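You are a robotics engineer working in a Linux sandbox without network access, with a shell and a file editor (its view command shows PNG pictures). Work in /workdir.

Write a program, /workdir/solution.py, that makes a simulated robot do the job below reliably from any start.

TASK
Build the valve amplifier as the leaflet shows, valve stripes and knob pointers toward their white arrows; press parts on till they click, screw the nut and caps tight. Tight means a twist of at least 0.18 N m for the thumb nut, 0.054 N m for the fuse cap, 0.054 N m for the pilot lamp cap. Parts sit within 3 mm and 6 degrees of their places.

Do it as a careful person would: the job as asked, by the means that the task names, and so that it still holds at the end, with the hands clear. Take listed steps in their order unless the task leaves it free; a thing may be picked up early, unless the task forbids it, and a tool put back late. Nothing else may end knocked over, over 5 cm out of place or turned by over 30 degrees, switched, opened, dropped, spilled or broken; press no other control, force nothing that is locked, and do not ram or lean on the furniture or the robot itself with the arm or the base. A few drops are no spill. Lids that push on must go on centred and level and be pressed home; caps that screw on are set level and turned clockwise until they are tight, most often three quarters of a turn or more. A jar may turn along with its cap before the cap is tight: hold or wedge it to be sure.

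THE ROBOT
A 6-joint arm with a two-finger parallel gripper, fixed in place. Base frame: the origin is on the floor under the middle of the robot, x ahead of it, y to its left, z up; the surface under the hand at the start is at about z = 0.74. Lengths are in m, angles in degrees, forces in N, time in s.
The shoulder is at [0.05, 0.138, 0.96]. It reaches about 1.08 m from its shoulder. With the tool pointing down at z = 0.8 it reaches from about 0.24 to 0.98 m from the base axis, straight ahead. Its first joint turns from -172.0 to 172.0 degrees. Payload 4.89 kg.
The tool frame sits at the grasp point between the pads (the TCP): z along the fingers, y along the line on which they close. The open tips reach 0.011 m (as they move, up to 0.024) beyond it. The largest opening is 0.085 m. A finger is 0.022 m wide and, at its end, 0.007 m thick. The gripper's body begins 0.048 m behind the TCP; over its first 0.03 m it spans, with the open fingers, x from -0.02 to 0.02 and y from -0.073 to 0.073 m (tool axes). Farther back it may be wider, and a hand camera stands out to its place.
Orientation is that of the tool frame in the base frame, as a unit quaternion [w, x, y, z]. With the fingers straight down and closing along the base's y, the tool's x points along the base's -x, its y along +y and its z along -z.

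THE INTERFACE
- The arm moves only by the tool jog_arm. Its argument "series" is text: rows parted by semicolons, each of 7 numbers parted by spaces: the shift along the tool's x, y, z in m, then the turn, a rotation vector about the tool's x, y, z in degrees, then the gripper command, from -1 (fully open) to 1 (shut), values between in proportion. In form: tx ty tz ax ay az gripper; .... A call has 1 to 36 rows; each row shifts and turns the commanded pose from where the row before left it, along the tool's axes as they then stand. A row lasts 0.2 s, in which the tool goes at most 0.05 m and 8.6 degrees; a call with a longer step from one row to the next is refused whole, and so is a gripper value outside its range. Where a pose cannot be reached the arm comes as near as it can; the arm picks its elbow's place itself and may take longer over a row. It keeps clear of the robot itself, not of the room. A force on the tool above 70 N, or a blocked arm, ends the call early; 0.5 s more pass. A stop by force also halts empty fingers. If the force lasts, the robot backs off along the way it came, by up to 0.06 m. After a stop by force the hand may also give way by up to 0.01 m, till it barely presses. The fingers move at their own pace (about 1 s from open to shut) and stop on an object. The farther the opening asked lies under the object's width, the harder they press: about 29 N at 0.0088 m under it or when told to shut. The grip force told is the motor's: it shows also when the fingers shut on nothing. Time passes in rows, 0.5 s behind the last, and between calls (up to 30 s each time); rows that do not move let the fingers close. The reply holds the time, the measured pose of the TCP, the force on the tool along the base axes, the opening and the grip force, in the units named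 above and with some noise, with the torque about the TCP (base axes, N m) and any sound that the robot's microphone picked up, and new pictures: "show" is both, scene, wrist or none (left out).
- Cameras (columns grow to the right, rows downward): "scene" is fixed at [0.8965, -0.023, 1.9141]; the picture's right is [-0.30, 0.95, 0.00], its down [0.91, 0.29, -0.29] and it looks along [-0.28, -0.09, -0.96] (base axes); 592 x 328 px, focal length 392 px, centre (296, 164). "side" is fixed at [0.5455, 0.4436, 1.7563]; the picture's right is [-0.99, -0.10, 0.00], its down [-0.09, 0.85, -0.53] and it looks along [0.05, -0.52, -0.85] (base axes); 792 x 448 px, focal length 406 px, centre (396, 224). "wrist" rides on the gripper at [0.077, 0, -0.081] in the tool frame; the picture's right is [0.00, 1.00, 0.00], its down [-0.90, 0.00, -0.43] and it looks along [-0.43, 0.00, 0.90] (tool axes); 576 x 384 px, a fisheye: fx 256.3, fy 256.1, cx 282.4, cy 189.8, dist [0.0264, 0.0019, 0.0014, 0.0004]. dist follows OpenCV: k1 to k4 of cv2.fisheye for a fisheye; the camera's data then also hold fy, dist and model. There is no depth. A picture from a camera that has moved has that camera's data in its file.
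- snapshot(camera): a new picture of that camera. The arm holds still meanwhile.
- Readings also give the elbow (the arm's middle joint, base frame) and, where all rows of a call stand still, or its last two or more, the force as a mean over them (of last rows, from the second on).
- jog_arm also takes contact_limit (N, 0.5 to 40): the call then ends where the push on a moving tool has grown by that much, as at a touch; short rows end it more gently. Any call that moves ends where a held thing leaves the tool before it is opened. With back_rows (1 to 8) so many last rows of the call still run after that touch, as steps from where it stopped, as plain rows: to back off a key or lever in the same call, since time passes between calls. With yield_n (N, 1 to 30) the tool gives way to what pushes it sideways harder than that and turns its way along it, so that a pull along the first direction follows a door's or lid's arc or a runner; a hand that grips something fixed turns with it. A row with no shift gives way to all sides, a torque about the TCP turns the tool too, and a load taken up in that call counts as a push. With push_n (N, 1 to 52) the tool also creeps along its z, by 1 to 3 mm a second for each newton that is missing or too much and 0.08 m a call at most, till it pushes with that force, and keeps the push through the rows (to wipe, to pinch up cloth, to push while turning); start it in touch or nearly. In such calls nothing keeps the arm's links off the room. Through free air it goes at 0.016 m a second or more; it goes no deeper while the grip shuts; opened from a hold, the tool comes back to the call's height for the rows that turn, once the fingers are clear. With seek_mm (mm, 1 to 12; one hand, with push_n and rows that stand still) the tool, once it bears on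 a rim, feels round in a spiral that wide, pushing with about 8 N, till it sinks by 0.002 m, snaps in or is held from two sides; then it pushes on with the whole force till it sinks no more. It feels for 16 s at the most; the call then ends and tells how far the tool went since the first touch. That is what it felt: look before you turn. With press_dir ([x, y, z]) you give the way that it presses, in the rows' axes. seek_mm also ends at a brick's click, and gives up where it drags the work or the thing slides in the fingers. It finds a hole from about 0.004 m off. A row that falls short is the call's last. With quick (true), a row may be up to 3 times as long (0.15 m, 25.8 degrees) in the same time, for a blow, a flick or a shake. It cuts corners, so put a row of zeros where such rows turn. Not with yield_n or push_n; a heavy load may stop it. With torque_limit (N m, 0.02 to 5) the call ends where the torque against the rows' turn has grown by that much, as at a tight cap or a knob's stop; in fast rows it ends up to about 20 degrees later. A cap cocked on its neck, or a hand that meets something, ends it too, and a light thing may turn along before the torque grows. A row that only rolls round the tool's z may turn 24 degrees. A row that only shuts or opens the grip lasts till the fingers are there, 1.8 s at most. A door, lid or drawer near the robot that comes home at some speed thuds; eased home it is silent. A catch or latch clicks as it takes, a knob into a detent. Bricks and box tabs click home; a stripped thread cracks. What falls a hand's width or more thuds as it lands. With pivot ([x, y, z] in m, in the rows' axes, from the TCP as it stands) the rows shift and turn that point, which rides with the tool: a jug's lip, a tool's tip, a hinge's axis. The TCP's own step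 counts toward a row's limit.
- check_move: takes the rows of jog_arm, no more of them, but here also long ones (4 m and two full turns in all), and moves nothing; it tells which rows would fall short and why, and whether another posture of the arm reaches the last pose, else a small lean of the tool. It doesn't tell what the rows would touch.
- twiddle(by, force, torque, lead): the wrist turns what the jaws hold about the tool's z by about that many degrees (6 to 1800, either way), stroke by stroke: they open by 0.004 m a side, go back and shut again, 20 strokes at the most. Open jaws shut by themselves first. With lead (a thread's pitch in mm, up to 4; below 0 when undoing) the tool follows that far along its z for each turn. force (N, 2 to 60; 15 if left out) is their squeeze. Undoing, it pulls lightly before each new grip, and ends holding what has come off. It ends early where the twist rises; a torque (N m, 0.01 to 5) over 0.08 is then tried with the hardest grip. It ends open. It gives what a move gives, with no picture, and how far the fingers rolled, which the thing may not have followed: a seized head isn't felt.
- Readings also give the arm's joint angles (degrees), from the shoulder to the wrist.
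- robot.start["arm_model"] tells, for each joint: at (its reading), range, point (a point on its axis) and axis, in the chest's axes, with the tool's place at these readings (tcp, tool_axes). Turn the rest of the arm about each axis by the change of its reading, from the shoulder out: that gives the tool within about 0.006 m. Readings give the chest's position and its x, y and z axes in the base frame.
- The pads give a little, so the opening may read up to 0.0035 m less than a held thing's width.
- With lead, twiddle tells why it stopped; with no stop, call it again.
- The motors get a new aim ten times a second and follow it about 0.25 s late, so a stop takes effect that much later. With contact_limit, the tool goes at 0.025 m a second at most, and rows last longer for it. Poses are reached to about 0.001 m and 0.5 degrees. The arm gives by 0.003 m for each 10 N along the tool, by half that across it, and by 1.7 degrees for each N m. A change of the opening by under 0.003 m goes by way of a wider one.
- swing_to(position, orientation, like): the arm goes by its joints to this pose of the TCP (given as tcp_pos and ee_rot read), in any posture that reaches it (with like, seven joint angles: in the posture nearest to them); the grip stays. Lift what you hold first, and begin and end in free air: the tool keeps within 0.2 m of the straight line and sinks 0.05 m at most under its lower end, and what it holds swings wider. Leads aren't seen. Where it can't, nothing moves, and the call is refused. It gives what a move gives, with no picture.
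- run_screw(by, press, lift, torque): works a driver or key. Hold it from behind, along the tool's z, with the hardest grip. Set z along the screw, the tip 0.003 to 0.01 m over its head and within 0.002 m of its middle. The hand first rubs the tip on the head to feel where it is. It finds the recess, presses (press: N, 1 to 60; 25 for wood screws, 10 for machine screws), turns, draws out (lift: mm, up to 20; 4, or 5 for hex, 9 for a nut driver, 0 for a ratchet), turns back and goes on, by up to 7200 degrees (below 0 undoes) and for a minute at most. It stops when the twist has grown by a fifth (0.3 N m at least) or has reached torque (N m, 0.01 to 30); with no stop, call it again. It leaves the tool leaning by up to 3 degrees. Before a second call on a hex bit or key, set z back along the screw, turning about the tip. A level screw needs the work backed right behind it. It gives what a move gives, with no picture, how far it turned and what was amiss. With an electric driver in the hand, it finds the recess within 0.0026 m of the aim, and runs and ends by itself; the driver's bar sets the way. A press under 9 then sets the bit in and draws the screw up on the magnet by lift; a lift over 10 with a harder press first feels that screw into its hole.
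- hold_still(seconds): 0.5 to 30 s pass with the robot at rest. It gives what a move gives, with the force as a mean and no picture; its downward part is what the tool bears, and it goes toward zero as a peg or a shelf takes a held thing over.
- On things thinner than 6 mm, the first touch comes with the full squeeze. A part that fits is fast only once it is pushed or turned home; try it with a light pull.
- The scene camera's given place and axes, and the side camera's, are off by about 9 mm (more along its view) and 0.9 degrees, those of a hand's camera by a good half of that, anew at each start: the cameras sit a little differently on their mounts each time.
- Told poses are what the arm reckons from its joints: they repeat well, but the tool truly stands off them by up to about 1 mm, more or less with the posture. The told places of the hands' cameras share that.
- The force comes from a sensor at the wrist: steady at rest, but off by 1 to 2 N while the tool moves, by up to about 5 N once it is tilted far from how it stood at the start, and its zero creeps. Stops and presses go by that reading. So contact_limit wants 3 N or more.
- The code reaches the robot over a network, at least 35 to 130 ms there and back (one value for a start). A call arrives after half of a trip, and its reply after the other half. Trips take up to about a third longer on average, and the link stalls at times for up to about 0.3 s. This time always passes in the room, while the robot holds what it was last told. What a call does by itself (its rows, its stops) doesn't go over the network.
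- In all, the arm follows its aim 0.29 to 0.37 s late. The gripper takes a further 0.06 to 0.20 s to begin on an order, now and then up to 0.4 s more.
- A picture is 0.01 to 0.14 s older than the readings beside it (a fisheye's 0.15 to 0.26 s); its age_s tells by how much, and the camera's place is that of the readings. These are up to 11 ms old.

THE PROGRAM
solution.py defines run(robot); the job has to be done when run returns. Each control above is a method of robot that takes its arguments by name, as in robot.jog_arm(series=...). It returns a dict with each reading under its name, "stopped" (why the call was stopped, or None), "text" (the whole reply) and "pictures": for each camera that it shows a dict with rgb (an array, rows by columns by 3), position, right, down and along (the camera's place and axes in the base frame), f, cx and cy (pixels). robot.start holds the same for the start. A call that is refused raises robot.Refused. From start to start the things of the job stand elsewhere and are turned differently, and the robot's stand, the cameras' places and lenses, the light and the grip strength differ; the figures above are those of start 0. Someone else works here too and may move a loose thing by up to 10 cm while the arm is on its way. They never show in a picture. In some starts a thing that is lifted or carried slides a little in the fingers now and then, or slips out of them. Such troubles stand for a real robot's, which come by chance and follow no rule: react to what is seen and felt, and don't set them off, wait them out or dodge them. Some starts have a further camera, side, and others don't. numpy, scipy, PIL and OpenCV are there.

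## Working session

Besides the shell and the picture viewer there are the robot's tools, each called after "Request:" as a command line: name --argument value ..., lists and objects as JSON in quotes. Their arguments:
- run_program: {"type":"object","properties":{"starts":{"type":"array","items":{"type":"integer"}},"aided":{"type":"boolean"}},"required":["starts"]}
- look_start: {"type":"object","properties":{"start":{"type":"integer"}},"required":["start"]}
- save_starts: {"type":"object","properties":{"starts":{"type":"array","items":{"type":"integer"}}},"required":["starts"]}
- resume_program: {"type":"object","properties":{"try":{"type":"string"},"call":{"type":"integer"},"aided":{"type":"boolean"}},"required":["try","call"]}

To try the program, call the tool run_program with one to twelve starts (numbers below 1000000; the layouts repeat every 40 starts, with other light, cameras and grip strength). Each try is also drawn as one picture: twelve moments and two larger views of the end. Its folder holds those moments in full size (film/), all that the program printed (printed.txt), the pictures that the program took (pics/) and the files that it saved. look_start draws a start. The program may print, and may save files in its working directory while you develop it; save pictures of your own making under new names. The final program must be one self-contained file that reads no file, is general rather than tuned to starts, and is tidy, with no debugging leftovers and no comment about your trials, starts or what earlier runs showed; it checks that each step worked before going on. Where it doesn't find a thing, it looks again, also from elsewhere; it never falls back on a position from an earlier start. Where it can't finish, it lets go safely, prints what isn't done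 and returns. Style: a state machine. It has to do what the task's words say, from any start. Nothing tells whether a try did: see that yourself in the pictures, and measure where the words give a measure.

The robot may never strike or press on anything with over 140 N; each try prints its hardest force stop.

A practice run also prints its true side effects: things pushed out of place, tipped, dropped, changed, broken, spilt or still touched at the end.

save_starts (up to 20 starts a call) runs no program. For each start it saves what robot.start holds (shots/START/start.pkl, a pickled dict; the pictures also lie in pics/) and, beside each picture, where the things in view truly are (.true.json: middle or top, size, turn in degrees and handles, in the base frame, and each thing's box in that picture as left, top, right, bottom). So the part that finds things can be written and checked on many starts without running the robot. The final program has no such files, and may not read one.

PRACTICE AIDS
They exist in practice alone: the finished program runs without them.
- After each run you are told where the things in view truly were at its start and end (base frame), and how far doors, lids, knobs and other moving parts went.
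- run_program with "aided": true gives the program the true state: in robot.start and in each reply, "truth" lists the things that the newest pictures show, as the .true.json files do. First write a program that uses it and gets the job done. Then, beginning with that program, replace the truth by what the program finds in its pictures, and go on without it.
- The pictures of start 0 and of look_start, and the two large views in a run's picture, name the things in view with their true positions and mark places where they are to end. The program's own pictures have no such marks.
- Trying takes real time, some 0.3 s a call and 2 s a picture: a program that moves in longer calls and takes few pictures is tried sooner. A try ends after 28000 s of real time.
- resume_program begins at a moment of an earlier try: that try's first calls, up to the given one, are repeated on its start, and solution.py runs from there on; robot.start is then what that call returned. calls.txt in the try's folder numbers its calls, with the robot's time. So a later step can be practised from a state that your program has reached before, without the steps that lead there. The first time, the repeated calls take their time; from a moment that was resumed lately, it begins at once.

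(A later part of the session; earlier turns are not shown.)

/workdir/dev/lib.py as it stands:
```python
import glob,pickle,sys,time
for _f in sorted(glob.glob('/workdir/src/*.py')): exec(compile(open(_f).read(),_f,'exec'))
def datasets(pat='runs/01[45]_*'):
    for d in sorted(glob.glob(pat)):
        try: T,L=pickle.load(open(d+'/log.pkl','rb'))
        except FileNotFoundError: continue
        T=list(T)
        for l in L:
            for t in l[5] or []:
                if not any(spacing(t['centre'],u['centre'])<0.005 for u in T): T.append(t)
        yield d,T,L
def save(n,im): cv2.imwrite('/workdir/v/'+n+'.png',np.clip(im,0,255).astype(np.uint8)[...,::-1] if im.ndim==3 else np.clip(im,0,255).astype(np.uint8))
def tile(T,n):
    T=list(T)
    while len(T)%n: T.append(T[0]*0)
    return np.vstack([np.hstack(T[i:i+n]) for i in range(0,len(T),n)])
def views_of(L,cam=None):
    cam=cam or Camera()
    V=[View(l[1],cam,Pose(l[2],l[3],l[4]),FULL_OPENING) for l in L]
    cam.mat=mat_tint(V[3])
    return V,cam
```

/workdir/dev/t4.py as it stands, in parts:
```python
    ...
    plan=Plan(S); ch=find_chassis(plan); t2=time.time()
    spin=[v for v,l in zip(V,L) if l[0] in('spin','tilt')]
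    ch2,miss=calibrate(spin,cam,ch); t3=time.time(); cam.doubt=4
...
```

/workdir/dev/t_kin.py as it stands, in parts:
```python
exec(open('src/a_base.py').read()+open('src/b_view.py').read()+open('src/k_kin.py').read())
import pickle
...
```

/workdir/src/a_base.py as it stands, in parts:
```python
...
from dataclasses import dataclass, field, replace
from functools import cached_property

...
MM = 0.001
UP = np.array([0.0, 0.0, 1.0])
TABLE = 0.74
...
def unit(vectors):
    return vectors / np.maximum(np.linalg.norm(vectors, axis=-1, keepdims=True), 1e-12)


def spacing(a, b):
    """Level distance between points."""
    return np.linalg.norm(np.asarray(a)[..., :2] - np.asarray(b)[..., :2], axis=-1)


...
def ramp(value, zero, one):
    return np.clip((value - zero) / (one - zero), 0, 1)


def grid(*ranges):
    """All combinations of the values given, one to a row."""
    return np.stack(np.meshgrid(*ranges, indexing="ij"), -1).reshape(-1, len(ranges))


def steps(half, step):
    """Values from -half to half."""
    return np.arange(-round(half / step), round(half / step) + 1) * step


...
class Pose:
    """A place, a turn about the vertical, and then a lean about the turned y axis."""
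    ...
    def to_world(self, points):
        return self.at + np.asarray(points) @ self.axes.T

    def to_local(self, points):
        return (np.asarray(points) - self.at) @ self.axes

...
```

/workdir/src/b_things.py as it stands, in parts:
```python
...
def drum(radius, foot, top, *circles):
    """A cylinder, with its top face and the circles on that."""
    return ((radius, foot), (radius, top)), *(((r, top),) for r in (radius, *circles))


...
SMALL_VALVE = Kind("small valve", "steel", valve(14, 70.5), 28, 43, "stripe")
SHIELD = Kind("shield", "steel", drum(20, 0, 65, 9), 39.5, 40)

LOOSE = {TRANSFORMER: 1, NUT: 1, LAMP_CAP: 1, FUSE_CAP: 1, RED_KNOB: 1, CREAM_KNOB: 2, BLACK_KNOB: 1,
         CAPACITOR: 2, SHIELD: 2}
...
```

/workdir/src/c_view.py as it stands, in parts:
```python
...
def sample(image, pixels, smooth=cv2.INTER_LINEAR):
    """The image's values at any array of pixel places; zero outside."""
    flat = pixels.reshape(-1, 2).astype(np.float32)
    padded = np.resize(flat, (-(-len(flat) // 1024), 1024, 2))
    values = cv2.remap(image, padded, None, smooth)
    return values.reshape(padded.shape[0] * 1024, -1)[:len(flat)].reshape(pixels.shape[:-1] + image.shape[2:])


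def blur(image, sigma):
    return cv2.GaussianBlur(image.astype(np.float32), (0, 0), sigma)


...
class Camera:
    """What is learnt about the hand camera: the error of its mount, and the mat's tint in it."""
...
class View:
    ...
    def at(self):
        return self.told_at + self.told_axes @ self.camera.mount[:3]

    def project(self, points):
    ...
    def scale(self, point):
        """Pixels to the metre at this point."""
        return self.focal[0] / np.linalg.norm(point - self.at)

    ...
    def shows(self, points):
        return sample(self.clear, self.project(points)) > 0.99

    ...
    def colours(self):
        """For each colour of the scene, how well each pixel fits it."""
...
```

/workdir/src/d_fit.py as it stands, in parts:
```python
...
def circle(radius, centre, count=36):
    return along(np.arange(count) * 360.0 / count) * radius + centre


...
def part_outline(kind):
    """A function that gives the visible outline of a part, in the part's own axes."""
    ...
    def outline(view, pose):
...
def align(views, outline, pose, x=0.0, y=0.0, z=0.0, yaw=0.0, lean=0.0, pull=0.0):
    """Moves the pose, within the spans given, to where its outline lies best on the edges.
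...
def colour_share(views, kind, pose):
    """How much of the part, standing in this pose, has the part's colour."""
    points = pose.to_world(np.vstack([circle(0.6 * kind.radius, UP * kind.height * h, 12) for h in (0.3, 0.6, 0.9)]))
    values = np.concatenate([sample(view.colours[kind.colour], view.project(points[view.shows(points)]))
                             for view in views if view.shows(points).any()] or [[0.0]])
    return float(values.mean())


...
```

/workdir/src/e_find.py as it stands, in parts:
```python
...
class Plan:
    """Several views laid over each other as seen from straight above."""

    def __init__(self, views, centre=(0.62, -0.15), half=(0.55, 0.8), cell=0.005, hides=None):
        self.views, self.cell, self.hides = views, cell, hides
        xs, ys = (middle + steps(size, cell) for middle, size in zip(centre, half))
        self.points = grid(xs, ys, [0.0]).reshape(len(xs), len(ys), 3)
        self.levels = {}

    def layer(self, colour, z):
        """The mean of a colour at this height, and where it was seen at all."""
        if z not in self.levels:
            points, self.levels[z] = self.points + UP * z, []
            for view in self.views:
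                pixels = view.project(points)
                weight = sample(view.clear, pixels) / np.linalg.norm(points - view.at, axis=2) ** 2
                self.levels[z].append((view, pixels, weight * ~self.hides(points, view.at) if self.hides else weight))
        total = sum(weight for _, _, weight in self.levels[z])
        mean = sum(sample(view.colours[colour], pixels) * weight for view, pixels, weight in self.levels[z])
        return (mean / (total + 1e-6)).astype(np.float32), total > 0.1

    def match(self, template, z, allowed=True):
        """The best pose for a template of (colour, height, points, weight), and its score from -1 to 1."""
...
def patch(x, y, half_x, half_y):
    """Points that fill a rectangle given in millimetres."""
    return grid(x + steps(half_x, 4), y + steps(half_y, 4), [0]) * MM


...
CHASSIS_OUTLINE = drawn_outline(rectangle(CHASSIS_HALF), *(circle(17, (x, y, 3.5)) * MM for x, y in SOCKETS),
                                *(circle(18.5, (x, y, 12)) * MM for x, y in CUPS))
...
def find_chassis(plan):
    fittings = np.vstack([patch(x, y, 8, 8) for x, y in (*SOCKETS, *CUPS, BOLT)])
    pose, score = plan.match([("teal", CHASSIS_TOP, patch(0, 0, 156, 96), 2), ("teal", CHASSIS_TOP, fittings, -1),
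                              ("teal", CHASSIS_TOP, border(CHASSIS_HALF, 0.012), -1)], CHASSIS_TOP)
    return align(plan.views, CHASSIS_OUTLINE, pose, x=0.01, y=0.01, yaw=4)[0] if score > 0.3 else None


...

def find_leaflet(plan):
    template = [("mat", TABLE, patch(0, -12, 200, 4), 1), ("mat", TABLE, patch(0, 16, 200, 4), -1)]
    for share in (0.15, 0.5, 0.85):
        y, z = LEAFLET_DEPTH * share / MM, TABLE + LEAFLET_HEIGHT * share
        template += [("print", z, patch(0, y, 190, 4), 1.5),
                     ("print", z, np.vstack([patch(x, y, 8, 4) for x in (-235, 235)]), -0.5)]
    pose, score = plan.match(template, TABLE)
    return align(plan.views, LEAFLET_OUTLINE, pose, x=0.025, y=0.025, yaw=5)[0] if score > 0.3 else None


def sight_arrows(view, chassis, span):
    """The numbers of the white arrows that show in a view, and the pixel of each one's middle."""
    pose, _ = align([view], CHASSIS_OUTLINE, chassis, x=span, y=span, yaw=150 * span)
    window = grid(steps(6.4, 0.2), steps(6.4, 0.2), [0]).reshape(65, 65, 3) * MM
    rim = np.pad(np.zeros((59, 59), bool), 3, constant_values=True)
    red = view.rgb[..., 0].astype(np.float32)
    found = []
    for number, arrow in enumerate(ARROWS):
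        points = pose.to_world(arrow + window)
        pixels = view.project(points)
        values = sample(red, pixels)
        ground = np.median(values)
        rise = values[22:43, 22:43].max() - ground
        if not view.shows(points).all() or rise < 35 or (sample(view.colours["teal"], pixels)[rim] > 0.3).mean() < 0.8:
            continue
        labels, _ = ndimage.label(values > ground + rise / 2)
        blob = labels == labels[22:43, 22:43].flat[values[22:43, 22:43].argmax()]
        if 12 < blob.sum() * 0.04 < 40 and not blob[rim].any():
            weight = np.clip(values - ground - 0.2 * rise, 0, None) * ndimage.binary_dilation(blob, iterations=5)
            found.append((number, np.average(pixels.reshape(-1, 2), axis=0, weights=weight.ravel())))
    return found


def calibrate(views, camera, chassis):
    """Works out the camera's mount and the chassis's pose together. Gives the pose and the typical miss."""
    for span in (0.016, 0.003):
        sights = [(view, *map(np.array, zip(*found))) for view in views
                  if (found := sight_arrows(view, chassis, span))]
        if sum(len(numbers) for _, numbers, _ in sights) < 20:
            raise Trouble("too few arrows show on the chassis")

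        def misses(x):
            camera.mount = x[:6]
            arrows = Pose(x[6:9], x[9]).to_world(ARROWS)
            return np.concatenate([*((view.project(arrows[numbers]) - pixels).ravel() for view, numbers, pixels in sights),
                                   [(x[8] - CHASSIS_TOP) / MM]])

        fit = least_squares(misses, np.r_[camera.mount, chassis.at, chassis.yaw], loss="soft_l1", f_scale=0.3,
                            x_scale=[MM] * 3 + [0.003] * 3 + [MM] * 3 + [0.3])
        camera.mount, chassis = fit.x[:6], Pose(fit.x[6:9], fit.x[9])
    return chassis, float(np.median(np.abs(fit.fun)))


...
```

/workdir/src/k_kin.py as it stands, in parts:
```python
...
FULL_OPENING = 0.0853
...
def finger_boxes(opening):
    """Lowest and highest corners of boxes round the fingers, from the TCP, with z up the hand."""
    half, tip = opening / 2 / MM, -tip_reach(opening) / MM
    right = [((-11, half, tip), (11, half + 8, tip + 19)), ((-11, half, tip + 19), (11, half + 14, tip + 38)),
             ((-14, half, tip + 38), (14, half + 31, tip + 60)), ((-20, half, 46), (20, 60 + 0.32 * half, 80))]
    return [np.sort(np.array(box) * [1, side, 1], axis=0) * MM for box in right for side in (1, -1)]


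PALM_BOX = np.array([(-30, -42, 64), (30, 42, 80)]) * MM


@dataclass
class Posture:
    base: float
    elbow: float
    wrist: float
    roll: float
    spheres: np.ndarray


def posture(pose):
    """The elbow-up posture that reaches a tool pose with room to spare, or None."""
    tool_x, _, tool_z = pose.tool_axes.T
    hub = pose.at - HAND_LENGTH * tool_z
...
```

View /workdir/v/a.png

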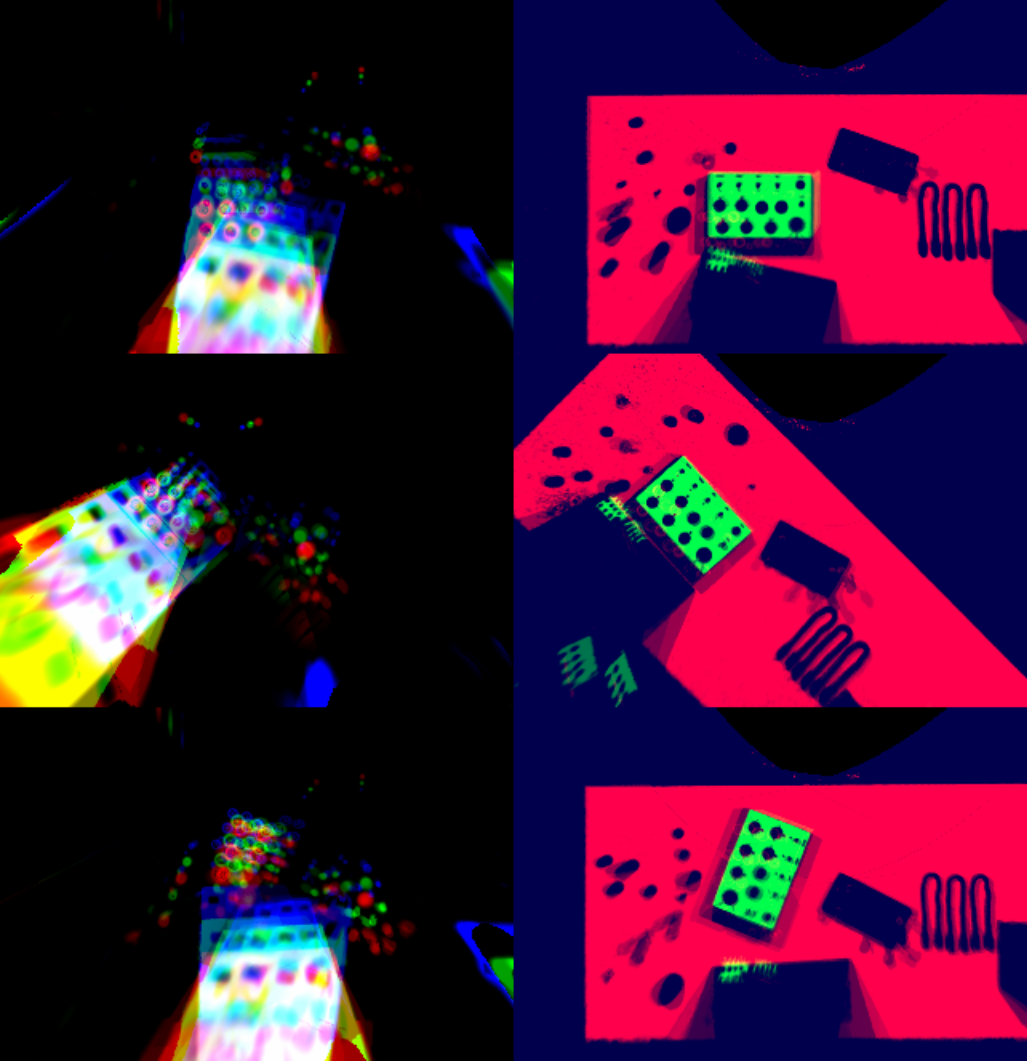

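```bash
cd /workdir; cat > dev/t5.py <<'E'
exec(open('/workdir/dev/lib.py').read())
R=[]
for d,T,L in datasets():
    if d.endswith(('t12','t0')):
        V,cam=views_of(L); S=V[:6]; plan=Plan(S)
        ch=find_chassis(plan)
        for v in (V[8],V[12]):
            p,s=align([v],CHASSIS_OUTLINE,ch,x=.016,y=.016,yaw=2.4); print((p.at-ch.at)*1e3,p.yaw-ch.yaw,s)
            window = grid(steps(6.4, 0.2), steps(6.4, 0.2), [0]).reshape(65, 65, 3) * MM
            W=[v.project(p.to_world(a+window)) for a in ARROWS]
            R+=[sample(v.rgb,w) for w in W]+[np.dstack([sample(v.colours['teal'],w)*255]*3) for w in W]
            for w in W[:4]:
                val=sample(v.rgb[...,0].astype(np.float32),w); g=np.median(val); print(g.round(),val.max().round(),((val>(g+val.max())/2).sum()*.04).round(),end=' | ')
            print()
save('a',cv2.resize(tile(R,18),None,fx=1.4,fy=1.4))
E
python3 dev/t5.py
```

```text
[-7.49993151 -1.9444498   0.        ] -0.08732168697071074 0.5379655207254659
120.0 255.0 31.0 | 112.0 255.0 29.0 | 99.0 255.0 26.0 | 94.0 241.0 26.0 | 
[-9.18275551  1.02383876  0.        ] -0.16641234107187586 0.3833312365557795
123.0 255.0 30.0 | 120.0 255.0 26.0 | 100.0 255.0 28.0 | 90.0 255.0 24.0 | 
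[-16.82217736  -7.12349103   0.        ] -0.4169172685453191 0.4053180471035903
79.0 239.0 16.0 | 85.0 242.0 27.0 | 98.0 247.0 27.0 | 109.0 247.0 39.0 | 
[-5.52967459 -4.06739601  0.        ] -0.4674705580626721 0.3535375744511381
89.0 234.0 27.0 | 90.0 174.0 2.0 | 127.0 135.0 20.0 | 102.0 246.0 27.0 | 
```

View /workdir/v/a.png

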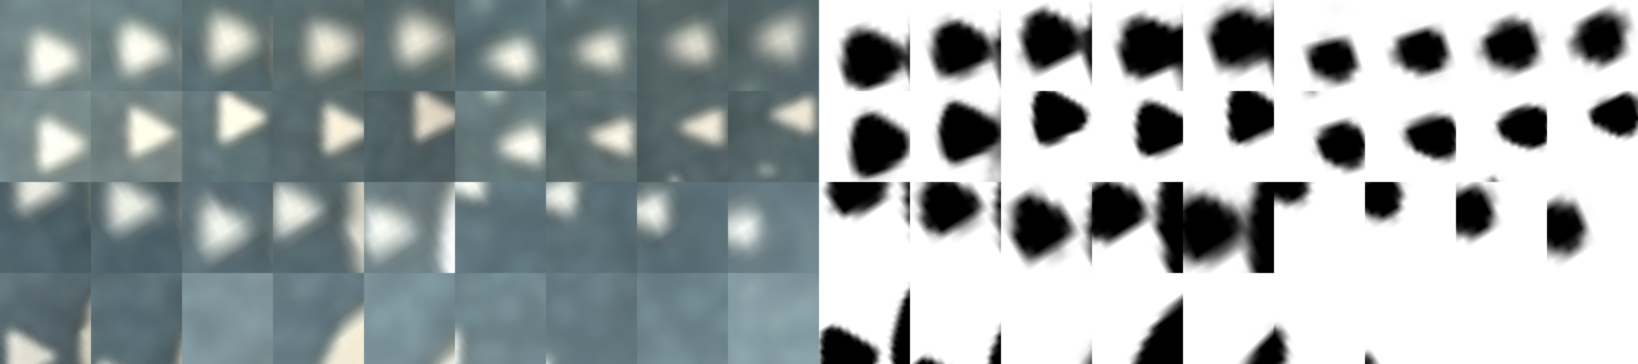

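```bash
cd /workdir; python3 - <<'E'
s=open('src/e_find.py').read()
s=s.replace('''    pose, _ = align([view], CHASSIS_OUTLINE, chassis, x=span, y=span, yaw=150 * span)
''','''    pose, _ = align([view], CHASSIS_OUTLINE, chassis, x=span, y=span, yaw=100 * span)
    if span > 0.01:
        pose, _ = align([view], CHASSIS_OUTLINE, pose, x=0.007, y=0.007, z=0.016, yaw=0.6)
''')
s=s.replace("for span in (0.016, 0.003):","for span in (0.024, 0.004, 0.002):")
s=s.replace('''def find_leaflet(plan):
    template = [("mat", TABLE, patch(0, -12, 200, 4), 1), ("mat", TABLE, patch(0, 16, 200, 4), -1)]
''','''def find_leaflet(plan, allowed):
    template = [("print", TABLE, patch(0, -25, 200, 8), -2), ("print", TABLE, patch(0, 25, 200, 8), 1)]
''')
s=s.replace("-235, 235)]), -0.5)]\n    pose, score = plan.match(template, TABLE)","-235, 235)]), -1)]\n    pose, score = plan.match(template, TABLE, allowed)")
open('src/e_find.py','w').write(s)
s=open('dev/t4.py').read()
s=s.replace("find_leaflet(plan)","find_leaflet(plan,on)").replace("if l[0] in('spin','tilt')","if l[0] in('spin',)")
open('dev/t4.py','w').write(s)
E
python3 dev/t4.py
```

```text
014_start0 table -3.0 [0.411 0.699] ch [4.5 0.2] [0.2 0.5] 0.796 -4.9 miss 0.10 [  5.    1.   -5.5   8.2 -39.2  82.9]
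    rack [4.1 2.3] -4.8 leaf [ 0.896 -0.159  0.74 ] -109 [0.8 1.  5.2 1.7 2.8]
014_start4 table -42.5 [0.399 0.876] ch [2.9 4.6] [-0.1 -0.1] 0.796 4.2 miss 0.08 [ -9.9  -1.4   0.5  -2.   30.2 -70.6]
    rack [-5.2 13. ] 4.0 leaf [ 0.652 -0.53   0.74 ] -132 [0.8 1.  5.2 1.8 2.9]
015_start1 table -1.0 [0.39  0.621] ch [2.4 2.2] [-0.5  1.1] 0.796 -2.2 miss 0.09 [  0.1  -0.4  -5.5   4.7 -13.   31.5]
    rack [-1.6 -2.4] -1.7 leaf [ 0.97  -0.005  0.74 ] -99 [0.8 1.1 5.6 1.8 2.8]Traceback (most recent call last):
  File "/workdir/dev/t4.py", line 11, in <module>
    rack=rack_facing(S,find_rack(plan,on)); t4=time.time(); leaf=find_leaflet(plan,on); t5=time.time()
  File "/workdir/src/e_find.py", line 112, in rack_facing
    return max(pose, replace(pose, yaw=wrap(pose.yaw + 180.0)), key=redness)
                                            ^^^^^^^^
AttributeError: 'NoneType' object has no attribute 'yaw'
```

View /workdir/v/a.png

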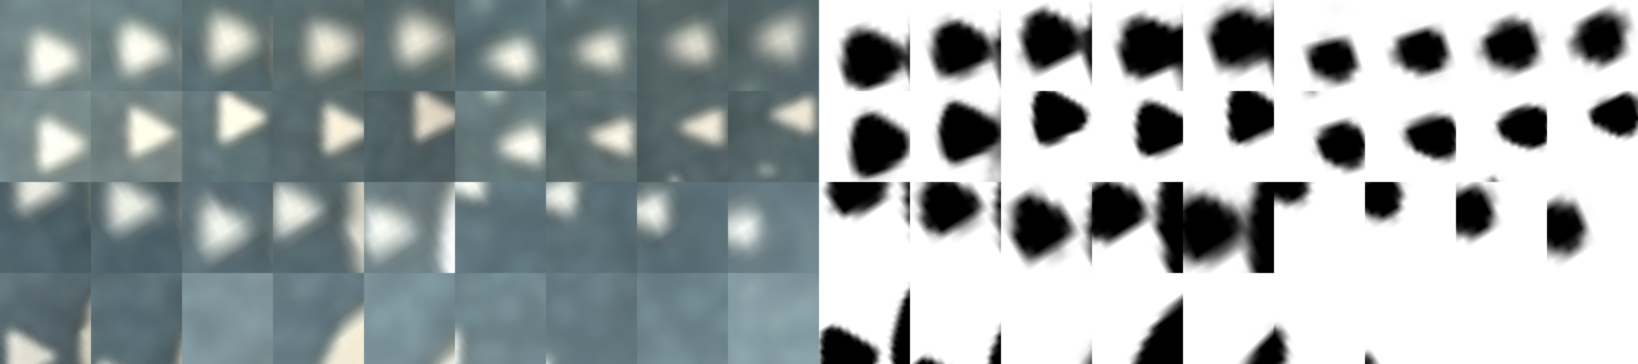

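```bash
cd /workdir; python3 - <<'E'
s=open('src/e_find.py').read()
s=s.replace("[(x[8] - CHASSIS_TOP) / MM]])","x[3:6] / 0.05, [(x[8] - CHASSIS_TOP) / MM * 3]])")
open('src/e_find.py','w').write(s)
s=open('dev/t4.py').read()
s=s.replace("if l[0] in('spin',)","if l[0] in('spin',)]+[v for v in S if spacing(v.at,ch.at)<0.35")
open('dev/t4.py','w').write(s)
E
python3 dev/t4.py
```

```text
014_start0 table 0.0 [0.387 0.69 ] ch [4.5 0.2] [0.1 0.5] 0.7961 0.4 miss 0.11 [-2.3  1.1 -5.7  9.4  0.5 -0.8]
    rack [-1.  -0.5] 0.3 leaf [ 0.9   -0.151  0.74 ] -102 [0.8 1.1 5.4 1.8 2.9]
014_start4 table 44.5 [0.858 0.39 ] ch [2.9 4.6] [-0.1 -0. ] 0.7961 -0.2 miss 0.10 [-3.7 -1.8  0.1 -1.6 -3.7 -0.8]
    rack [0.4 0.3] 0.0 leaf [ 0.655 -0.531  0.74 ] -137 [0.9 1.1 6.  1.8 2.8]
015_start1 table 0.0 [0.384 0.612] ch [2.4 2.2] [-0.5  1.2] 0.796 -0.3 miss 0.09 [-2.3 -0.3 -5.6  5.3  0.6  1. ]
    rack [-1.1  0.5] 0.2 leaf [0.964 0.005 0.74 ] -96 [0.8 1.2 5.6 1.8 2.9]
015_start10 table 0.0 [0.384 0.711] ch [ 2.1 -2.1] [ 0.3 -0. ] 0.796 0.5 miss 0.08 [-0.   0.7 -1.1  4.6  4.1  3.2]
    rack [-0.5 -0.6] 0.8 leaf [ 0.942 -0.205  0.74 ] -83 [0.8 1.1 4.8 1.7 2.7]
015_start12 table 0.0 [0.39 0.69] ch [6.8 3.2] [0.2 1. ] 0.796 0.4 miss 0.09 [-1.7 -4.5  8.1  8.6 -5.   2.4]
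    rack [0.  1.8] 0.2 leaf [ 0.857 -0.122  0.74 ] -87 [0.7 1.  5.7 1.8 2.9]
015_start17 table 0.0 [0.39 0.69] ch [ 3.9 -8.1] [-0.3 -0.7] 0.796 0.0 miss 0.09 [  5.9   2.1 -12.5  -1.1   2.8  -4.3]
    rack [-0.9  0.1] 0.2 leaf [ 0.745 -0.074  0.74 ] -95 [0.8 1.1 5.6 1.7 2.9]
015_start38 table 0.0 [0.39 0.69] ch [-4.  -6.1] [0.6 1.1] 0.7961 0.4 miss 0.10 [ 4.6  1.8 -1.7 -3.6  9.   1.2]
    rack [0.5 1. ] -0.2 leaf [ 0.808 -0.254  0.74 ] -97 [0.8 1.1 5.4 1.7 2.6]
015_start6 table 0.0 [0.39 0.69] ch [-1.2 -2.7] [ 0.3 -0.4] 0.7961 0.4 miss 0.08 [-0.8  1.8  1.6  3.7  5.9  8.3]
    rack [0.3 0.2] -0.2 leaf [ 0.869 -0.179  0.74 ] -95 [0.7 1.  5.2 1.7 2.7]
015_start7 table 0.0 [0.39  0.636] ch [4.3 3.6] [-0.5 -0.4] 0.796 0.4 miss 0.09 [-3.1 -8.9  2.5 -8.1 -4.5 -0. ]
    rack [-0.3  0.2] -0.3 leaf [ 0.804 -0.106  0.74 ] -98 [0.7 1.  5.6 1.7 2.7]
```

View /workdir/v/a.png

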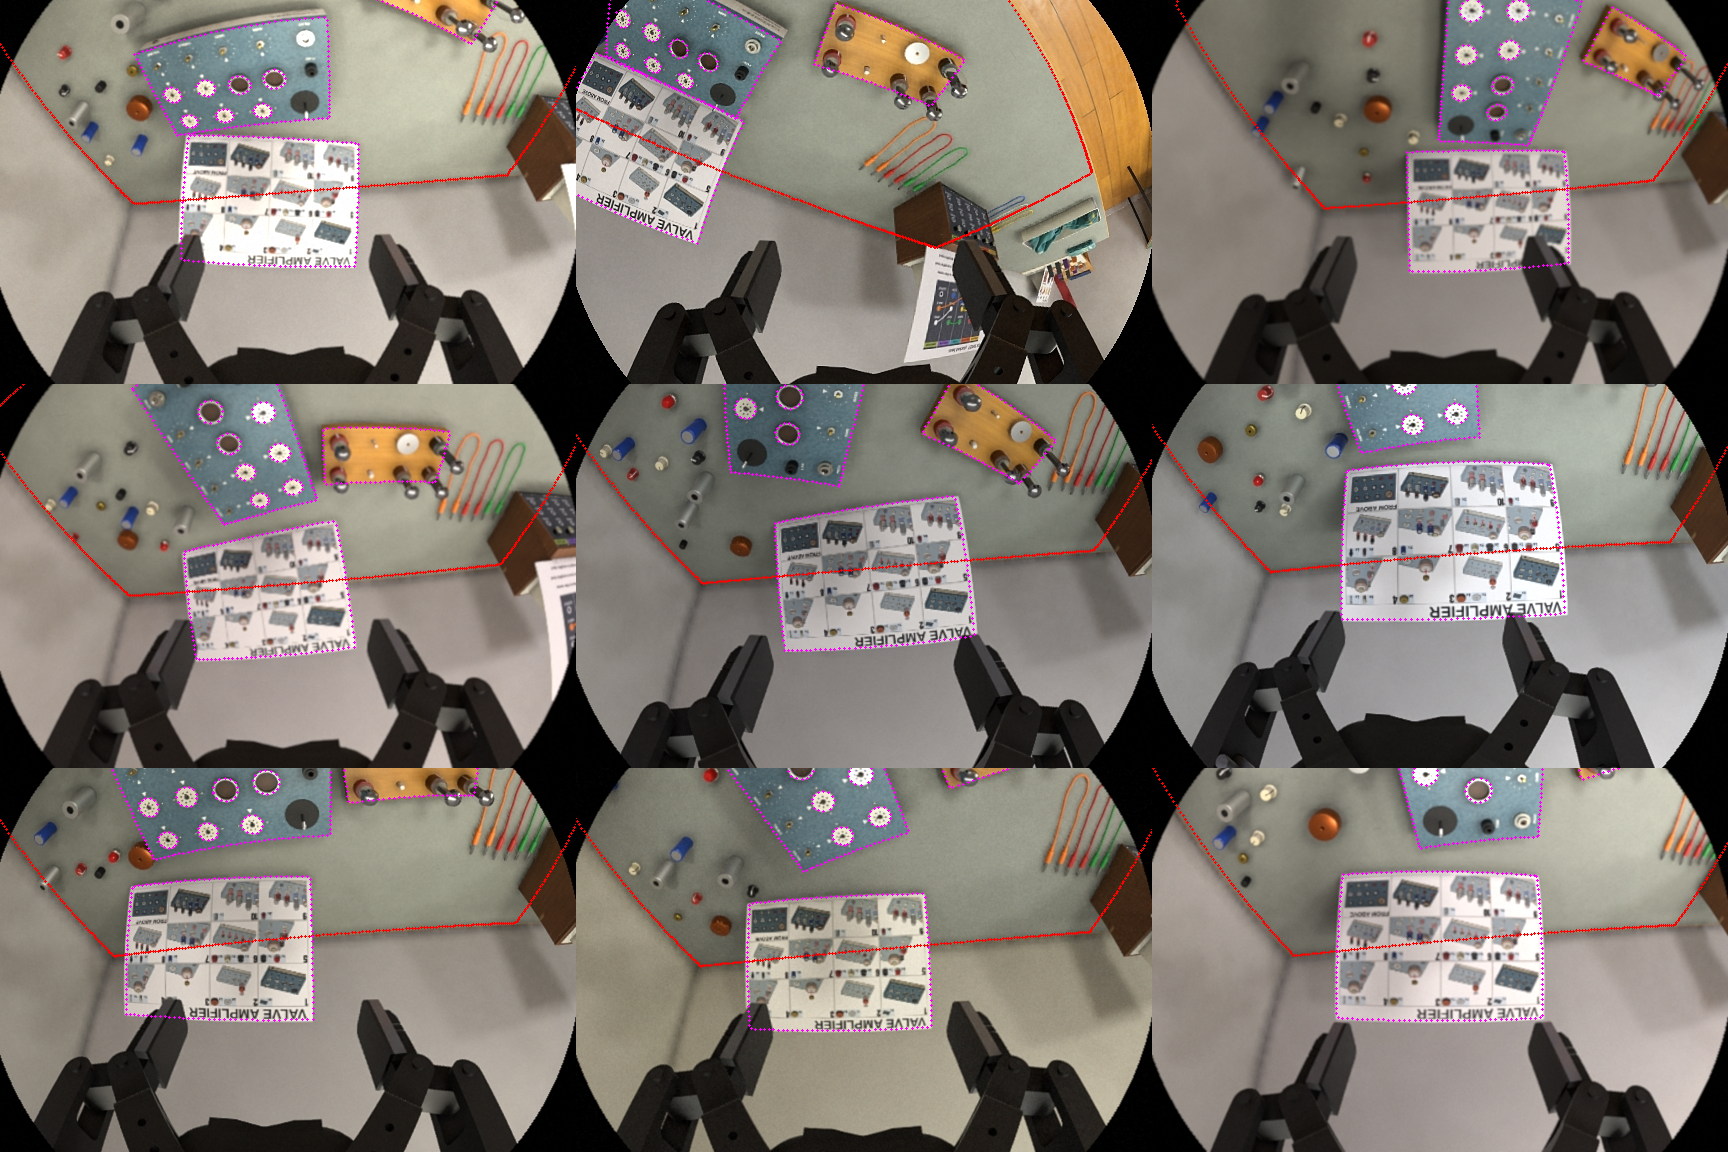

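```bash
cd /workdir; cat > dev/t5.py <<'E'
exec(open('/workdir/dev/lib.py').read())
R=[]
boxes=finger_boxes(FULL_OPENING)+[np.array(b)*MM for b in [((-40,-42,64),(40,42,150)),((-100,-30,72),(-40,30,130)),((40,-30,120),(85,30,170))]]
for k in (0,1,13,15,9,4,26,32):
    s=pickle.load(open(f'/workdir/shots/{k}/start.pkl','rb'))
    best=None
    for n in('side','scene'):
        c=s['pictures'][n]; A=np.array([c['right'],c['down'],c['along']]).T
        def pr(P): l=(P-c['position'])@A; return l[...,:2]/l[...,2:]*c['f']+[c['cx'],c['cy']]
        pose=Pose(np.array(s['tcp_pos'])); m=pr(pose.at+UP*.1).astype(int); sc=c['f']/np.linalg.norm(pose.at-c['position']); H=int(sc*.17)
        ang=abs(unit(pose.at-c['position'])[2])
        if best is None or ang<best[0]:
            M=np.array([[200/H,0,200-m[0]*200/H],[0,200/H,200-m[1]*200/H]]); im=cv2.warpAffine(c['rgb'],M,(400,400),flags=cv2.INTER_CUBIC); im=(255*(im/255.)**0.6).astype(np.uint8)
            for b in boxes[-3:]+boxes[-5:-3]:
                uv=pr(pose.to_world(grid(*b.T)))@M[:,:2].T+M[:,2]; cv2.polylines(im,[cv2.convexHull(uv.astype(np.int32))],True,(255,255,0),1)
            best=(ang,im)
    R.append(best[1])
save('a',tile(R,4))
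E
python3 dev/t5.py
```

```text
(no output)
```

View /workdir/v/a.png

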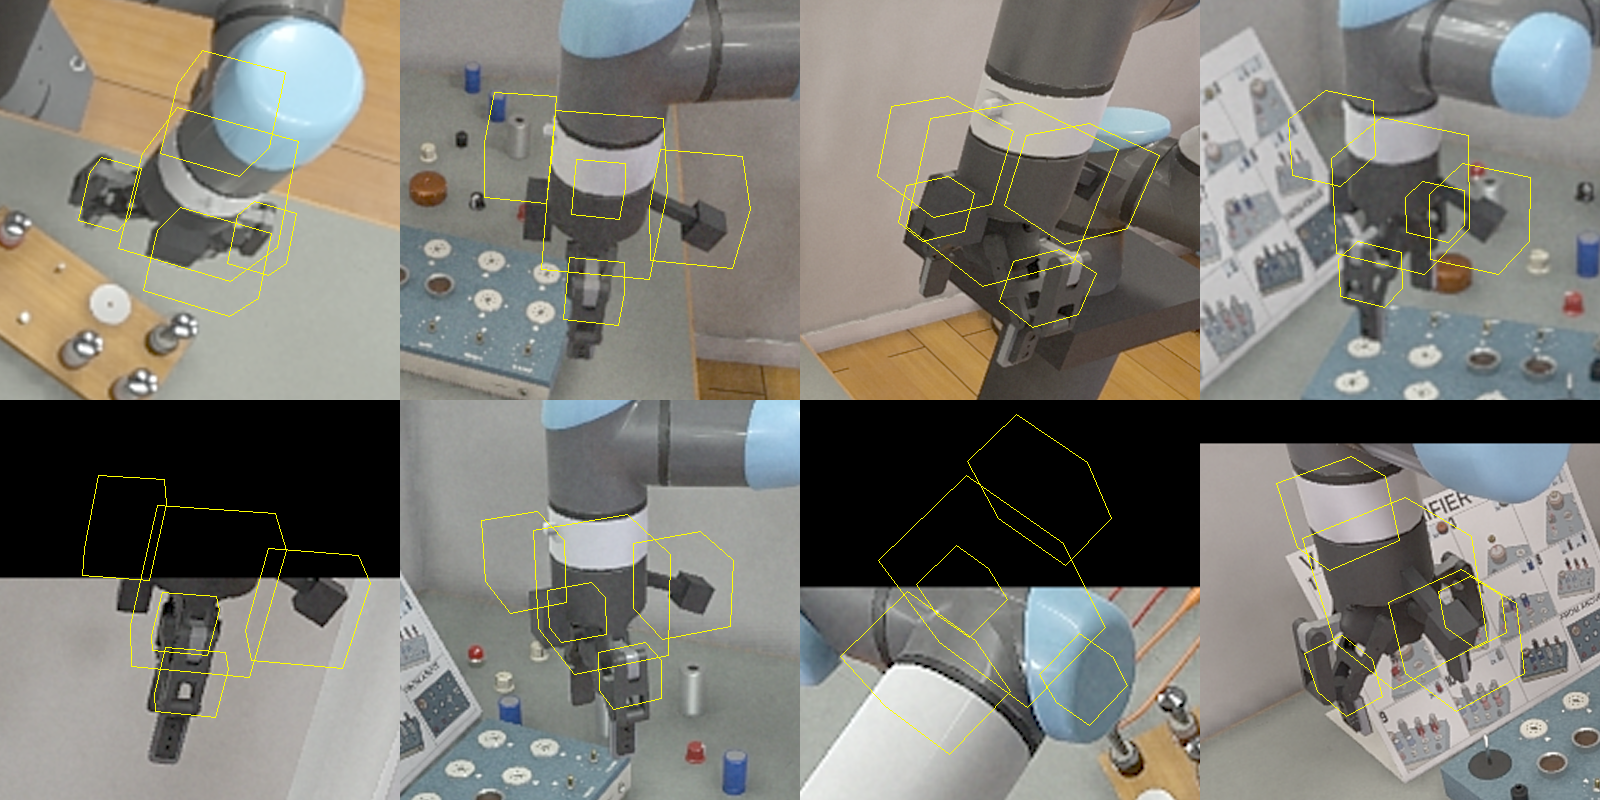

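```bash
cd /workdir; python3 - <<'E'
s=open('src/k_kin.py').read()
s=s.replace('''PALM_BOX = np.array([(-30, -42, 64), (30, 42, 80)]) * MM
''','''PALM_BOX = np.array([(-30, -42, 64), (30, 42, 80)]) * MM
BODY_BOXES = np.array([[(-22, -64, 80), (22, 64, 110)], [(-38, -38, 80), (38, 38, 140)],
                       [(-98, -20, 74), (-38, 20, 125)], [(38, -25, 85), (58, 25, 140)]]) * MM


@lru_cache(maxsize=64)
def hand_points(opening):
    """Points on the surface of the hand, from the TCP."""
    points = []
    for low, high in [*finger_boxes(opening), PALM_BOX, *BODY_BOXES]:
        step = 0.006 if low[2] < 0.02 else 0.014
        box = grid(*(np.linspace(a, b, 2 + int((b - a) / step)) for a, b in zip(low, high)))
        points.append(box[(np.isclose(box, low) | np.isclose(box, high)).sum(1) >= 1 + (box[:, 2] > low[2])])
    return np.vstack(points)
''')
open('src/k_kin.py','w').write(s)
s=open('src/a_base.py').read()
s=s.replace("import cached_property","import cached_property, lru_cache")
open('src/a_base.py','w').write(s)
s=open('src/e_find.py').read()
s=s.replace(", cell=0.005, hides=None):\n        self.views, self.cell, self.hides = views, cell, hides",", cell=0.005):\n        self.views, self.cell = views, cell")
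s=s.replace("(view, pixels, weight * ~self.hides(points, view.at) if self.hides else weight)","(view, pixels, weight)")
open('src/e_find.py','w').write(s)
E
cat > src/l_world.py <<'E'


# ---------------------------------------------------------------- what stands where

FIXTURES = np.array([(*BOLT, 3, 50), (*LAMP_HOLDER, 13, 13), (*FUSE_HOLDER, 10.3, 24),
                     *((*at, 4, 16) for at in SHAFTS), *((*at, 18.5, 12) for at in CUPS)]) * MM


@dataclass(eq=False)
class Part:
    """A part of the kit. Its pose is that of its foot, with x toward its mark."""
    kind: Kind
    pose: Pose
    place: str = "table"
    score: float = 0.0


def box_gap(points, pose, half):
    """How far points are from a box that stands under `pose`."""
    local = pose.to_local(points)
    return np.maximum(np.max(np.abs(local[..., :2]) - half, axis=-1), local[..., 2])


class World:
    """The table, the furniture on it, and the parts."""

    def __init__(self):
        self.table = self.table_half = self.chassis = self.rack = self.leaflet = None
        self.parts = []

    def carry_along(self, place, new):
        """Sets a new pose for the chassis or the rack; the parts on it go with it."""
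        old = getattr(self, place)
        for part in self.parts:
            if part.place == place:
                part.pose = Pose(new.to_world(old.to_local(part.pose.at)), part.pose.yaw + new.yaw - old.yaw)
        setattr(self, place, new)

    def inside_table(self, points):
        return np.min(self.table_half - np.abs(self.table.to_local(points)[..., :2]), axis=-1)

    def wall_gap(self, points):
        """Every side of the table counts as a wall, save the one at which the robot stands."""
        local, robot = (self.table.to_local(p)[..., :2] for p in (points, np.zeros(3)))
        gaps, robot_gaps = (np.concatenate([self.table_half - p, self.table_half + p], -1) for p in (local, robot))
        return np.delete(gaps, robot_gaps.argmin(), axis=-1).min(-1)

    def furniture_gap(self, points):
        gaps = [np.ones(points.shape[:-1])]
        gaps += [box_gap(points, pose, half) for pose, half in ((self.chassis, CHASSIS_HALF), (self.rack, RACK_HALF)) if pose]
        if self.leaflet:
            x, y, z = np.moveaxis(self.leaflet.to_local(points), -1, 0)
            face = (z * LEAFLET_DEPTH - y * LEAFLET_HEIGHT) / np.hypot(LEAFLET_DEPTH, LEAFLET_HEIGHT)
            gaps.append(np.max([np.abs(x) - LEAFLET_HALF, face, y - LEAFLET_DEPTH - 0.01, z - LEAFLET_HEIGHT], axis=0) - 0.004)
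        return np.min(gaps, axis=0)

    def posts(self, without=()):
        """Parts and fittings as upright cylinders: x, y, radius and top."""
        rows = [(*p.pose.at[:2], p.kind.radius, p.pose.at[2] + p.kind.height)
                for p in self.parts if p not in without and p.place != "hand"]
        if self.chassis:
            rows += [(*self.chassis.to_world([x, y, 0])[:2], r, CHASSIS_TOP + top) for x, y, r, top in FIXTURES]
        return np.array(rows).reshape(-1, 4)

    def gap(self, points, without=()):
        """How far each point is from everything but the table top."""
        posts = self.posts(without)
        to_posts = np.maximum(spacing(points[..., None, :], posts) - posts[:, 2], points[..., 2:] - posts[:, 3])
        return np.min([to_posts.min(-1, initial=1.0), self.furniture_gap(points), self.wall_gap(points) - 0.004], axis=0)

    def room(self, tool, opening, without=(), load=np.zeros((0, 3))):
        """The least gap round the arm, the hand and its load in a pose; below zero if it can't be there."""
        joints = posture(tool)
        if joints is None:
            return -1.0
        hand = tool.to_world(np.vstack([hand_points(round(opening, 3)), load]))
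        if hand[:, 2].min() < TABLE + MM:
            return -1.0
        links = self.gap(joints.spheres[:, :3]) - joints.spheres[:, 3] - 0.008
        return float(min(self.gap(hand, without).min(), links.min()))

    def in_sight(self, view, point):
        line = np.linspace(point, view.at, 60)
        return bool(view.shows(point[None])[0] and self.furniture_gap(line[1:]).min() > 0)


def examine(views, world, kind, near, span):
    """Fits an upright part near this point in the views that show it best."""
    middle = near + UP * kind.height * 0.7
    views = sorted((view for view in views if world.in_sight(view, middle)), key=lambda view: -view.scale(middle))[:3]
    pose, score = align(views, part_outline(kind), Pose(near), x=span, y=span)
    return Part(kind, pose, score=score * float(ramp(colour_share(views, kind, pose), -0.2, 0.5)))


def find_loose(views, world, kinds, centre, half):
    """All that looks like one of these kinds standing on the table, the likeliest first."""
    plan = Plan(views, centre, half, cell=0.004)
    free = (world.inside_table(plan.points) > 0.008) & (world.furniture_gap(plan.points + UP * (TABLE + 0.01)) > 0)
    found = []
    for kind in kinds:
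        share = plan.layer(kind.colour, TABLE + (0.06 if kind.height > 0.055 else 0.026 if kind.height > 0.04 else 0.012))[0]
        sigma = 0.6 * kind.radius / plan.cell
        response = blur(share, sigma) - blur(share, 2.5 * sigma)
        peaks = (response == ndimage.maximum_filter(response, 7)) & (response > 0.08) & free
        points = plan.points[peaks][np.argsort(-response[peaks])][:10]
        found += [examine(views, world, kind, point + UP * TABLE, 0.008 + 0.15 * kind.height) for point in points]
    kept = []
    for part in sorted(found, key=lambda part: -part.score):
        if all(spacing(part.pose.at, other.pose.at) > part.kind.radius + other.kind.radius for other in kept):
            kept.append(part)
    return kept
E
cat >> dev/lib.py <<'E'
def world_of(d,L):
    m,mat,ta,ty,half,ca,cy,ra,ry,la,ly=pickle.load(open('/workdir/dev/fixed.pkl','rb'))[d]
    V,cam=views_of(L,Camera(m,mat,4)); W=World(); W.table=Pose(ta,ty); W.table_half=half; W.chassis=Pose(ca,cy); W.rack=Pose(ra,ry); W.leaflet=Pose(la,ly)
    return V,W
E
cat > dev/t5.py <<'E'
exec(open('/workdir/dev/lib.py').read())
for d,T,L in datasets():
    V,W=world_of(d,L); t=time.time()
    F=find_loose(V[:4],W,LOOSE,(0.62,-0.3),(0.55,0.65))
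    print(d,round(time.time()-t,1)); o=[]
    for p in F[:17]:
        t=min(T,key=lambda t:spacing(t['centre'],p.pose.at)); e=spacing(t['centre'],p.pose.at)
        o.append(f"{p.kind.name} {p.score:.2f}"+(f"({e*1e3:.0f}{'' if p.kind.name.split()[-1] in t['name'] else ' WRONG '+t['name']})" if e<.02 else '(?)'))
    print('  ',', '.join(o))
E
python3 dev/t5.py
```

```text
runs/014_start0 0.9
   fuse cap 0.73(?), transformer 0.62(3), capacitor 0.60(1), red knob 0.60(2), thumb nut 0.59(?), cream knob 0.58(2), cream knob 0.56(5), capacitor 0.53(2), black knob 0.51(2), lamp cap 0.51(?), shield 0.42(1), shield 0.38(2), fuse cap 0.27(?), fuse cap 0.25(?), cream knob 0.24(?), shield 0.20(?), fuse cap 0.20(?)
runs/014_start4 1.0
   fuse cap 0.74(?), transformer 0.71(1), capacitor 0.68(1), capacitor 0.58(1), cream knob 0.54(2), cream knob 0.54(1), lamp cap 0.52(2 WRONG red knob), thumb nut 0.51(?), lamp cap 0.51(?), shield 0.44(2), shield 0.43(1), black knob 0.42(?), thumb nut 0.27(?), red knob 0.27(?), fuse cap 0.26(?), thumb nut 0.26(?), fuse cap 0.26(?)
runs/015_start1 0.8
   fuse cap 0.69(?), transformer 0.64(3), capacitor 0.63(1), capacitor 0.58(2), black knob 0.56(1), lamp cap 0.53(2 WRONG red knob), cream knob 0.52(3), lamp cap 0.50(?), cream knob 0.47(2), shield 0.47(2), thumb nut 0.46(?), shield 0.23(?), black knob 0.23(?), fuse cap 0.22(?), fuse cap 0.22(?), fuse cap 0.21(?), fuse cap 0.21(?)
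runs/015_start10 0.9
   fuse cap 0.72(?), capacitor 0.68(1), cream knob 0.62(3), capacitor 0.60(1), transformer 0.59(2), lamp cap 0.55(?), red knob 0.55(2), black knob 0.55(?), cream knob 0.53(1), thumb nut 0.48(?), shield 0.46(1), shield 0.43(1), red knob 0.26(?), fuse cap 0.24(?), cream knob 0.22(?), fuse cap 0.21(?), shield 0.19(?)
runs/015_start12 0.9
   fuse cap 0.69(?), capacitor 0.65(2), lamp cap 0.62(?), capacitor 0.61(2), thumb nut 0.61(?), cream knob 0.59(4), transformer 0.58(3), cream knob 0.55(1), black knob 0.51(?), lamp cap 0.49(2 WRONG red knob), shield 0.43(2), shield 0.33(3), shield 0.23(?), fuse cap 0.23(?), shield 0.19(?), black knob 0.18(?), fuse cap 0.18(?)
runs/015_start17 0.8
   fuse cap 0.76(?), transformer 0.66(1), capacitor 0.62(1), thumb nut 0.60(?), capacitor 0.59(2), black knob 0.59(1), cream knob 0.59(1), lamp cap 0.59(?), red knob 0.50(1), cream knob 0.49(2), shield 0.47(1), shield 0.43(1), fuse cap 0.31(?), fuse cap 0.30(?), cream knob 0.29(?), cream knob 0.27(?), shield 0.18(?)
runs/015_start38 0.9
   fuse cap 0.73(?), capacitor 0.65(2), cream knob 0.61(1), transformer 0.59(2), capacitor 0.58(2), lamp cap 0.57(?), cream knob 0.57(1), red knob 0.57(2), thumb nut 0.55(?), black knob 0.51(?), shield 0.45(2), fuse cap 0.42(?), shield 0.35(3), cream knob 0.22(?), fuse cap 0.21(?), black knob 0.20(?), fuse cap 0.19(?)
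runs/015_start6 0.9
   capacitor 0.67(0), capacitor 0.65(1), cream knob 0.61(1), fuse cap 0.56(?), cream knob 0.55(1), lamp cap 0.52(1 WRONG red knob), transformer 0.52(1), thumb nut 0.47(?), lamp cap 0.47(?), shield 0.47(1), black knob 0.46(1), black knob 0.44(?), fuse cap 0.42(?), shield 0.36(0), fuse cap 0.23(?), fuse cap 0.21(?), black knob 0.21(?)
runs/015_start7 0.8
   fuse cap 0.72(?), transformer 0.69(1), capacitor 0.63(3), capacitor 0.63(2), cream knob 0.58(1), lamp cap 0.57(3 WRONG red knob), cream knob 0.56(0), lamp cap 0.51(?), shield 0.48(1), thumb nut 0.48(?), black knob 0.47(2), shield 0.47(2), shield 0.25(?), fuse cap 0.23(?), cream knob 0.20(?), fuse cap 0.19(?), cream knob 0.16(?)
```

```bash
cd /workdir; python3 - <<'E'
s=open('src/b_things.py').read()
s=s.replace('drum(20, 0, 65, 9), 39.5','(((20, 65),), ((9, 65),)), 39.5')
open('src/b_things.py','w').write(s)
s=open('src/d_fit.py').read()
s=s.replace('''    points = pose.to_world(np.vstack([circle(0.6 * kind.radius, UP * kind.height * h, 12) for h in (0.3, 0.6, 0.9)]))
''','''    (radius, foot), (_, top) = kind.outline[0][0], max(kind.outline[-1], key=lambda ring: ring[1])
    points = pose.to_world(np.vstack([circle(0.7 * radius, UP * z, 12) for z in np.linspace(foot, top, 5)[1:]]) * MM)
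''')
open('src/d_fit.py','w').write(s)
E
cat > dev/t5.py <<'E'
exec(open('/workdir/dev/lib.py').read())
R=[]
for d,T,L in datasets():
    V,W=world_of(d,L); t=time.time()
    use=V[:4]+[v for v,l in zip(V,L) if l[0]=='mid']
    F=find_loose(use,W,LOOSE,(0.62,-0.3),(0.55,0.65))
    o=[]; v=V[1]; im=cv2.resize(v.rgb,None,fx=1.6,fy=1.6,interpolation=cv2.INTER_CUBIC)
    for p in F[:14]:
        t=min(T,key=lambda t:spacing(t['centre'],p.pose.at)); e=spacing(t['centre'],p.pose.at)
        o.append(f"{p.kind.name[:5]} {p.score:.2f}"+(f"({e*1e3:.0f}{'' if p.kind.name.split()[-1] in t['name'] else ' WRONG'})" if e<.02 else ''))
        uv=(v.project(p.pose.at+UP*p.kind.height)*1.6).astype(int); cv2.putText(im,f'{p.kind.name[:5]}{int(p.score*100)}',(int(uv[0])+6,int(uv[1])),0,0.4,(255,255,0),1); cv2.circle(im,tuple(map(int,uv)),2,(255,0,255),-1)
    print(d[5:],', '.join(o)); R.append(im[:400,170:810])
save('a',tile(R,3))
E
python3 dev/t5.py
```

```text
014_start0 fuse  0.73, trans 0.62(3), capac 0.60(1), red k 0.60(2), thumb 0.59, cream 0.58(2), shiel 0.56(1), cream 0.56(5), capac 0.53(2), black 0.51(2), lamp  0.51, shiel 0.50(2), shiel 0.34, fuse  0.24
014_start4 fuse  0.74, trans 0.71(1), capac 0.68(1), shiel 0.61(2), capac 0.58(1), cream 0.54(2), cream 0.54(1), lamp  0.52(2 WRONG), thumb 0.51, lamp  0.51, shiel 0.49(1), black 0.42, shiel 0.28, shiel 0.27
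015_start1 fuse  0.72, capac 0.68(1), trans 0.64(3), capac 0.62(2), shiel 0.57(1), black 0.53(1), cream 0.52(1), lamp  0.52(2 WRONG), lamp  0.51, cream 0.49(2), thumb 0.49, shiel 0.32, shiel 0.23, shiel 0.23
015_start10 fuse  0.74, capac 0.71(0), capac 0.64(1), cream 0.62(4), shiel 0.57(0), lamp  0.57, red k 0.57(2), trans 0.55(3), cream 0.53(1), black 0.53, thumb 0.50, shiel 0.49(2), shiel 0.30, shiel 0.30
015_start12 fuse  0.72, thumb 0.70, capac 0.68(1), cream 0.62(2), lamp  0.62, cream 0.62(1), capac 0.60(1), trans 0.56(4), shiel 0.54(1), lamp  0.54(2 WRONG), black 0.52, shiel 0.48(2), shiel 0.38, fuse  0.33
015_start17 fuse  0.78, trans 0.67(1), thumb 0.61, capac 0.61(1), cream 0.60(1), capac 0.59(2), lamp  0.58, shiel 0.56(1), black 0.56(1), cream 0.55(1), lamp  0.53(1 WRONG), shiel 0.52(2), fuse  0.30, fuse  0.30
015_start38 fuse  0.75, capac 0.66(1), cream 0.61(1), cream 0.59(1), thumb 0.59, trans 0.58(2), lamp  0.57, red k 0.56(1), black 0.49, shiel 0.45(3), fuse  0.42, capac 0.35(1), shiel 0.27, shiel 0.22(16)
015_start6 capac 0.66(0), capac 0.65(1), cream 0.64(1), fuse  0.61, cream 0.59(1), shiel 0.56(1), lamp  0.54(1 WRONG), shiel 0.54(0), trans 0.52(2), lamp  0.49, fuse  0.44, thumb 0.42, fuse  0.42, black 0.39(0)
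015_start7 fuse  0.74, capac 0.66(2), trans 0.66(1), shiel 0.64(1), capac 0.63(1), cream 0.61(1), cream 0.59(1), lamp  0.57(3 WRONG), shiel 0.52(2), black 0.48(2), thumb 0.47, lamp  0.42, shiel 0.29, shiel 0.24
```

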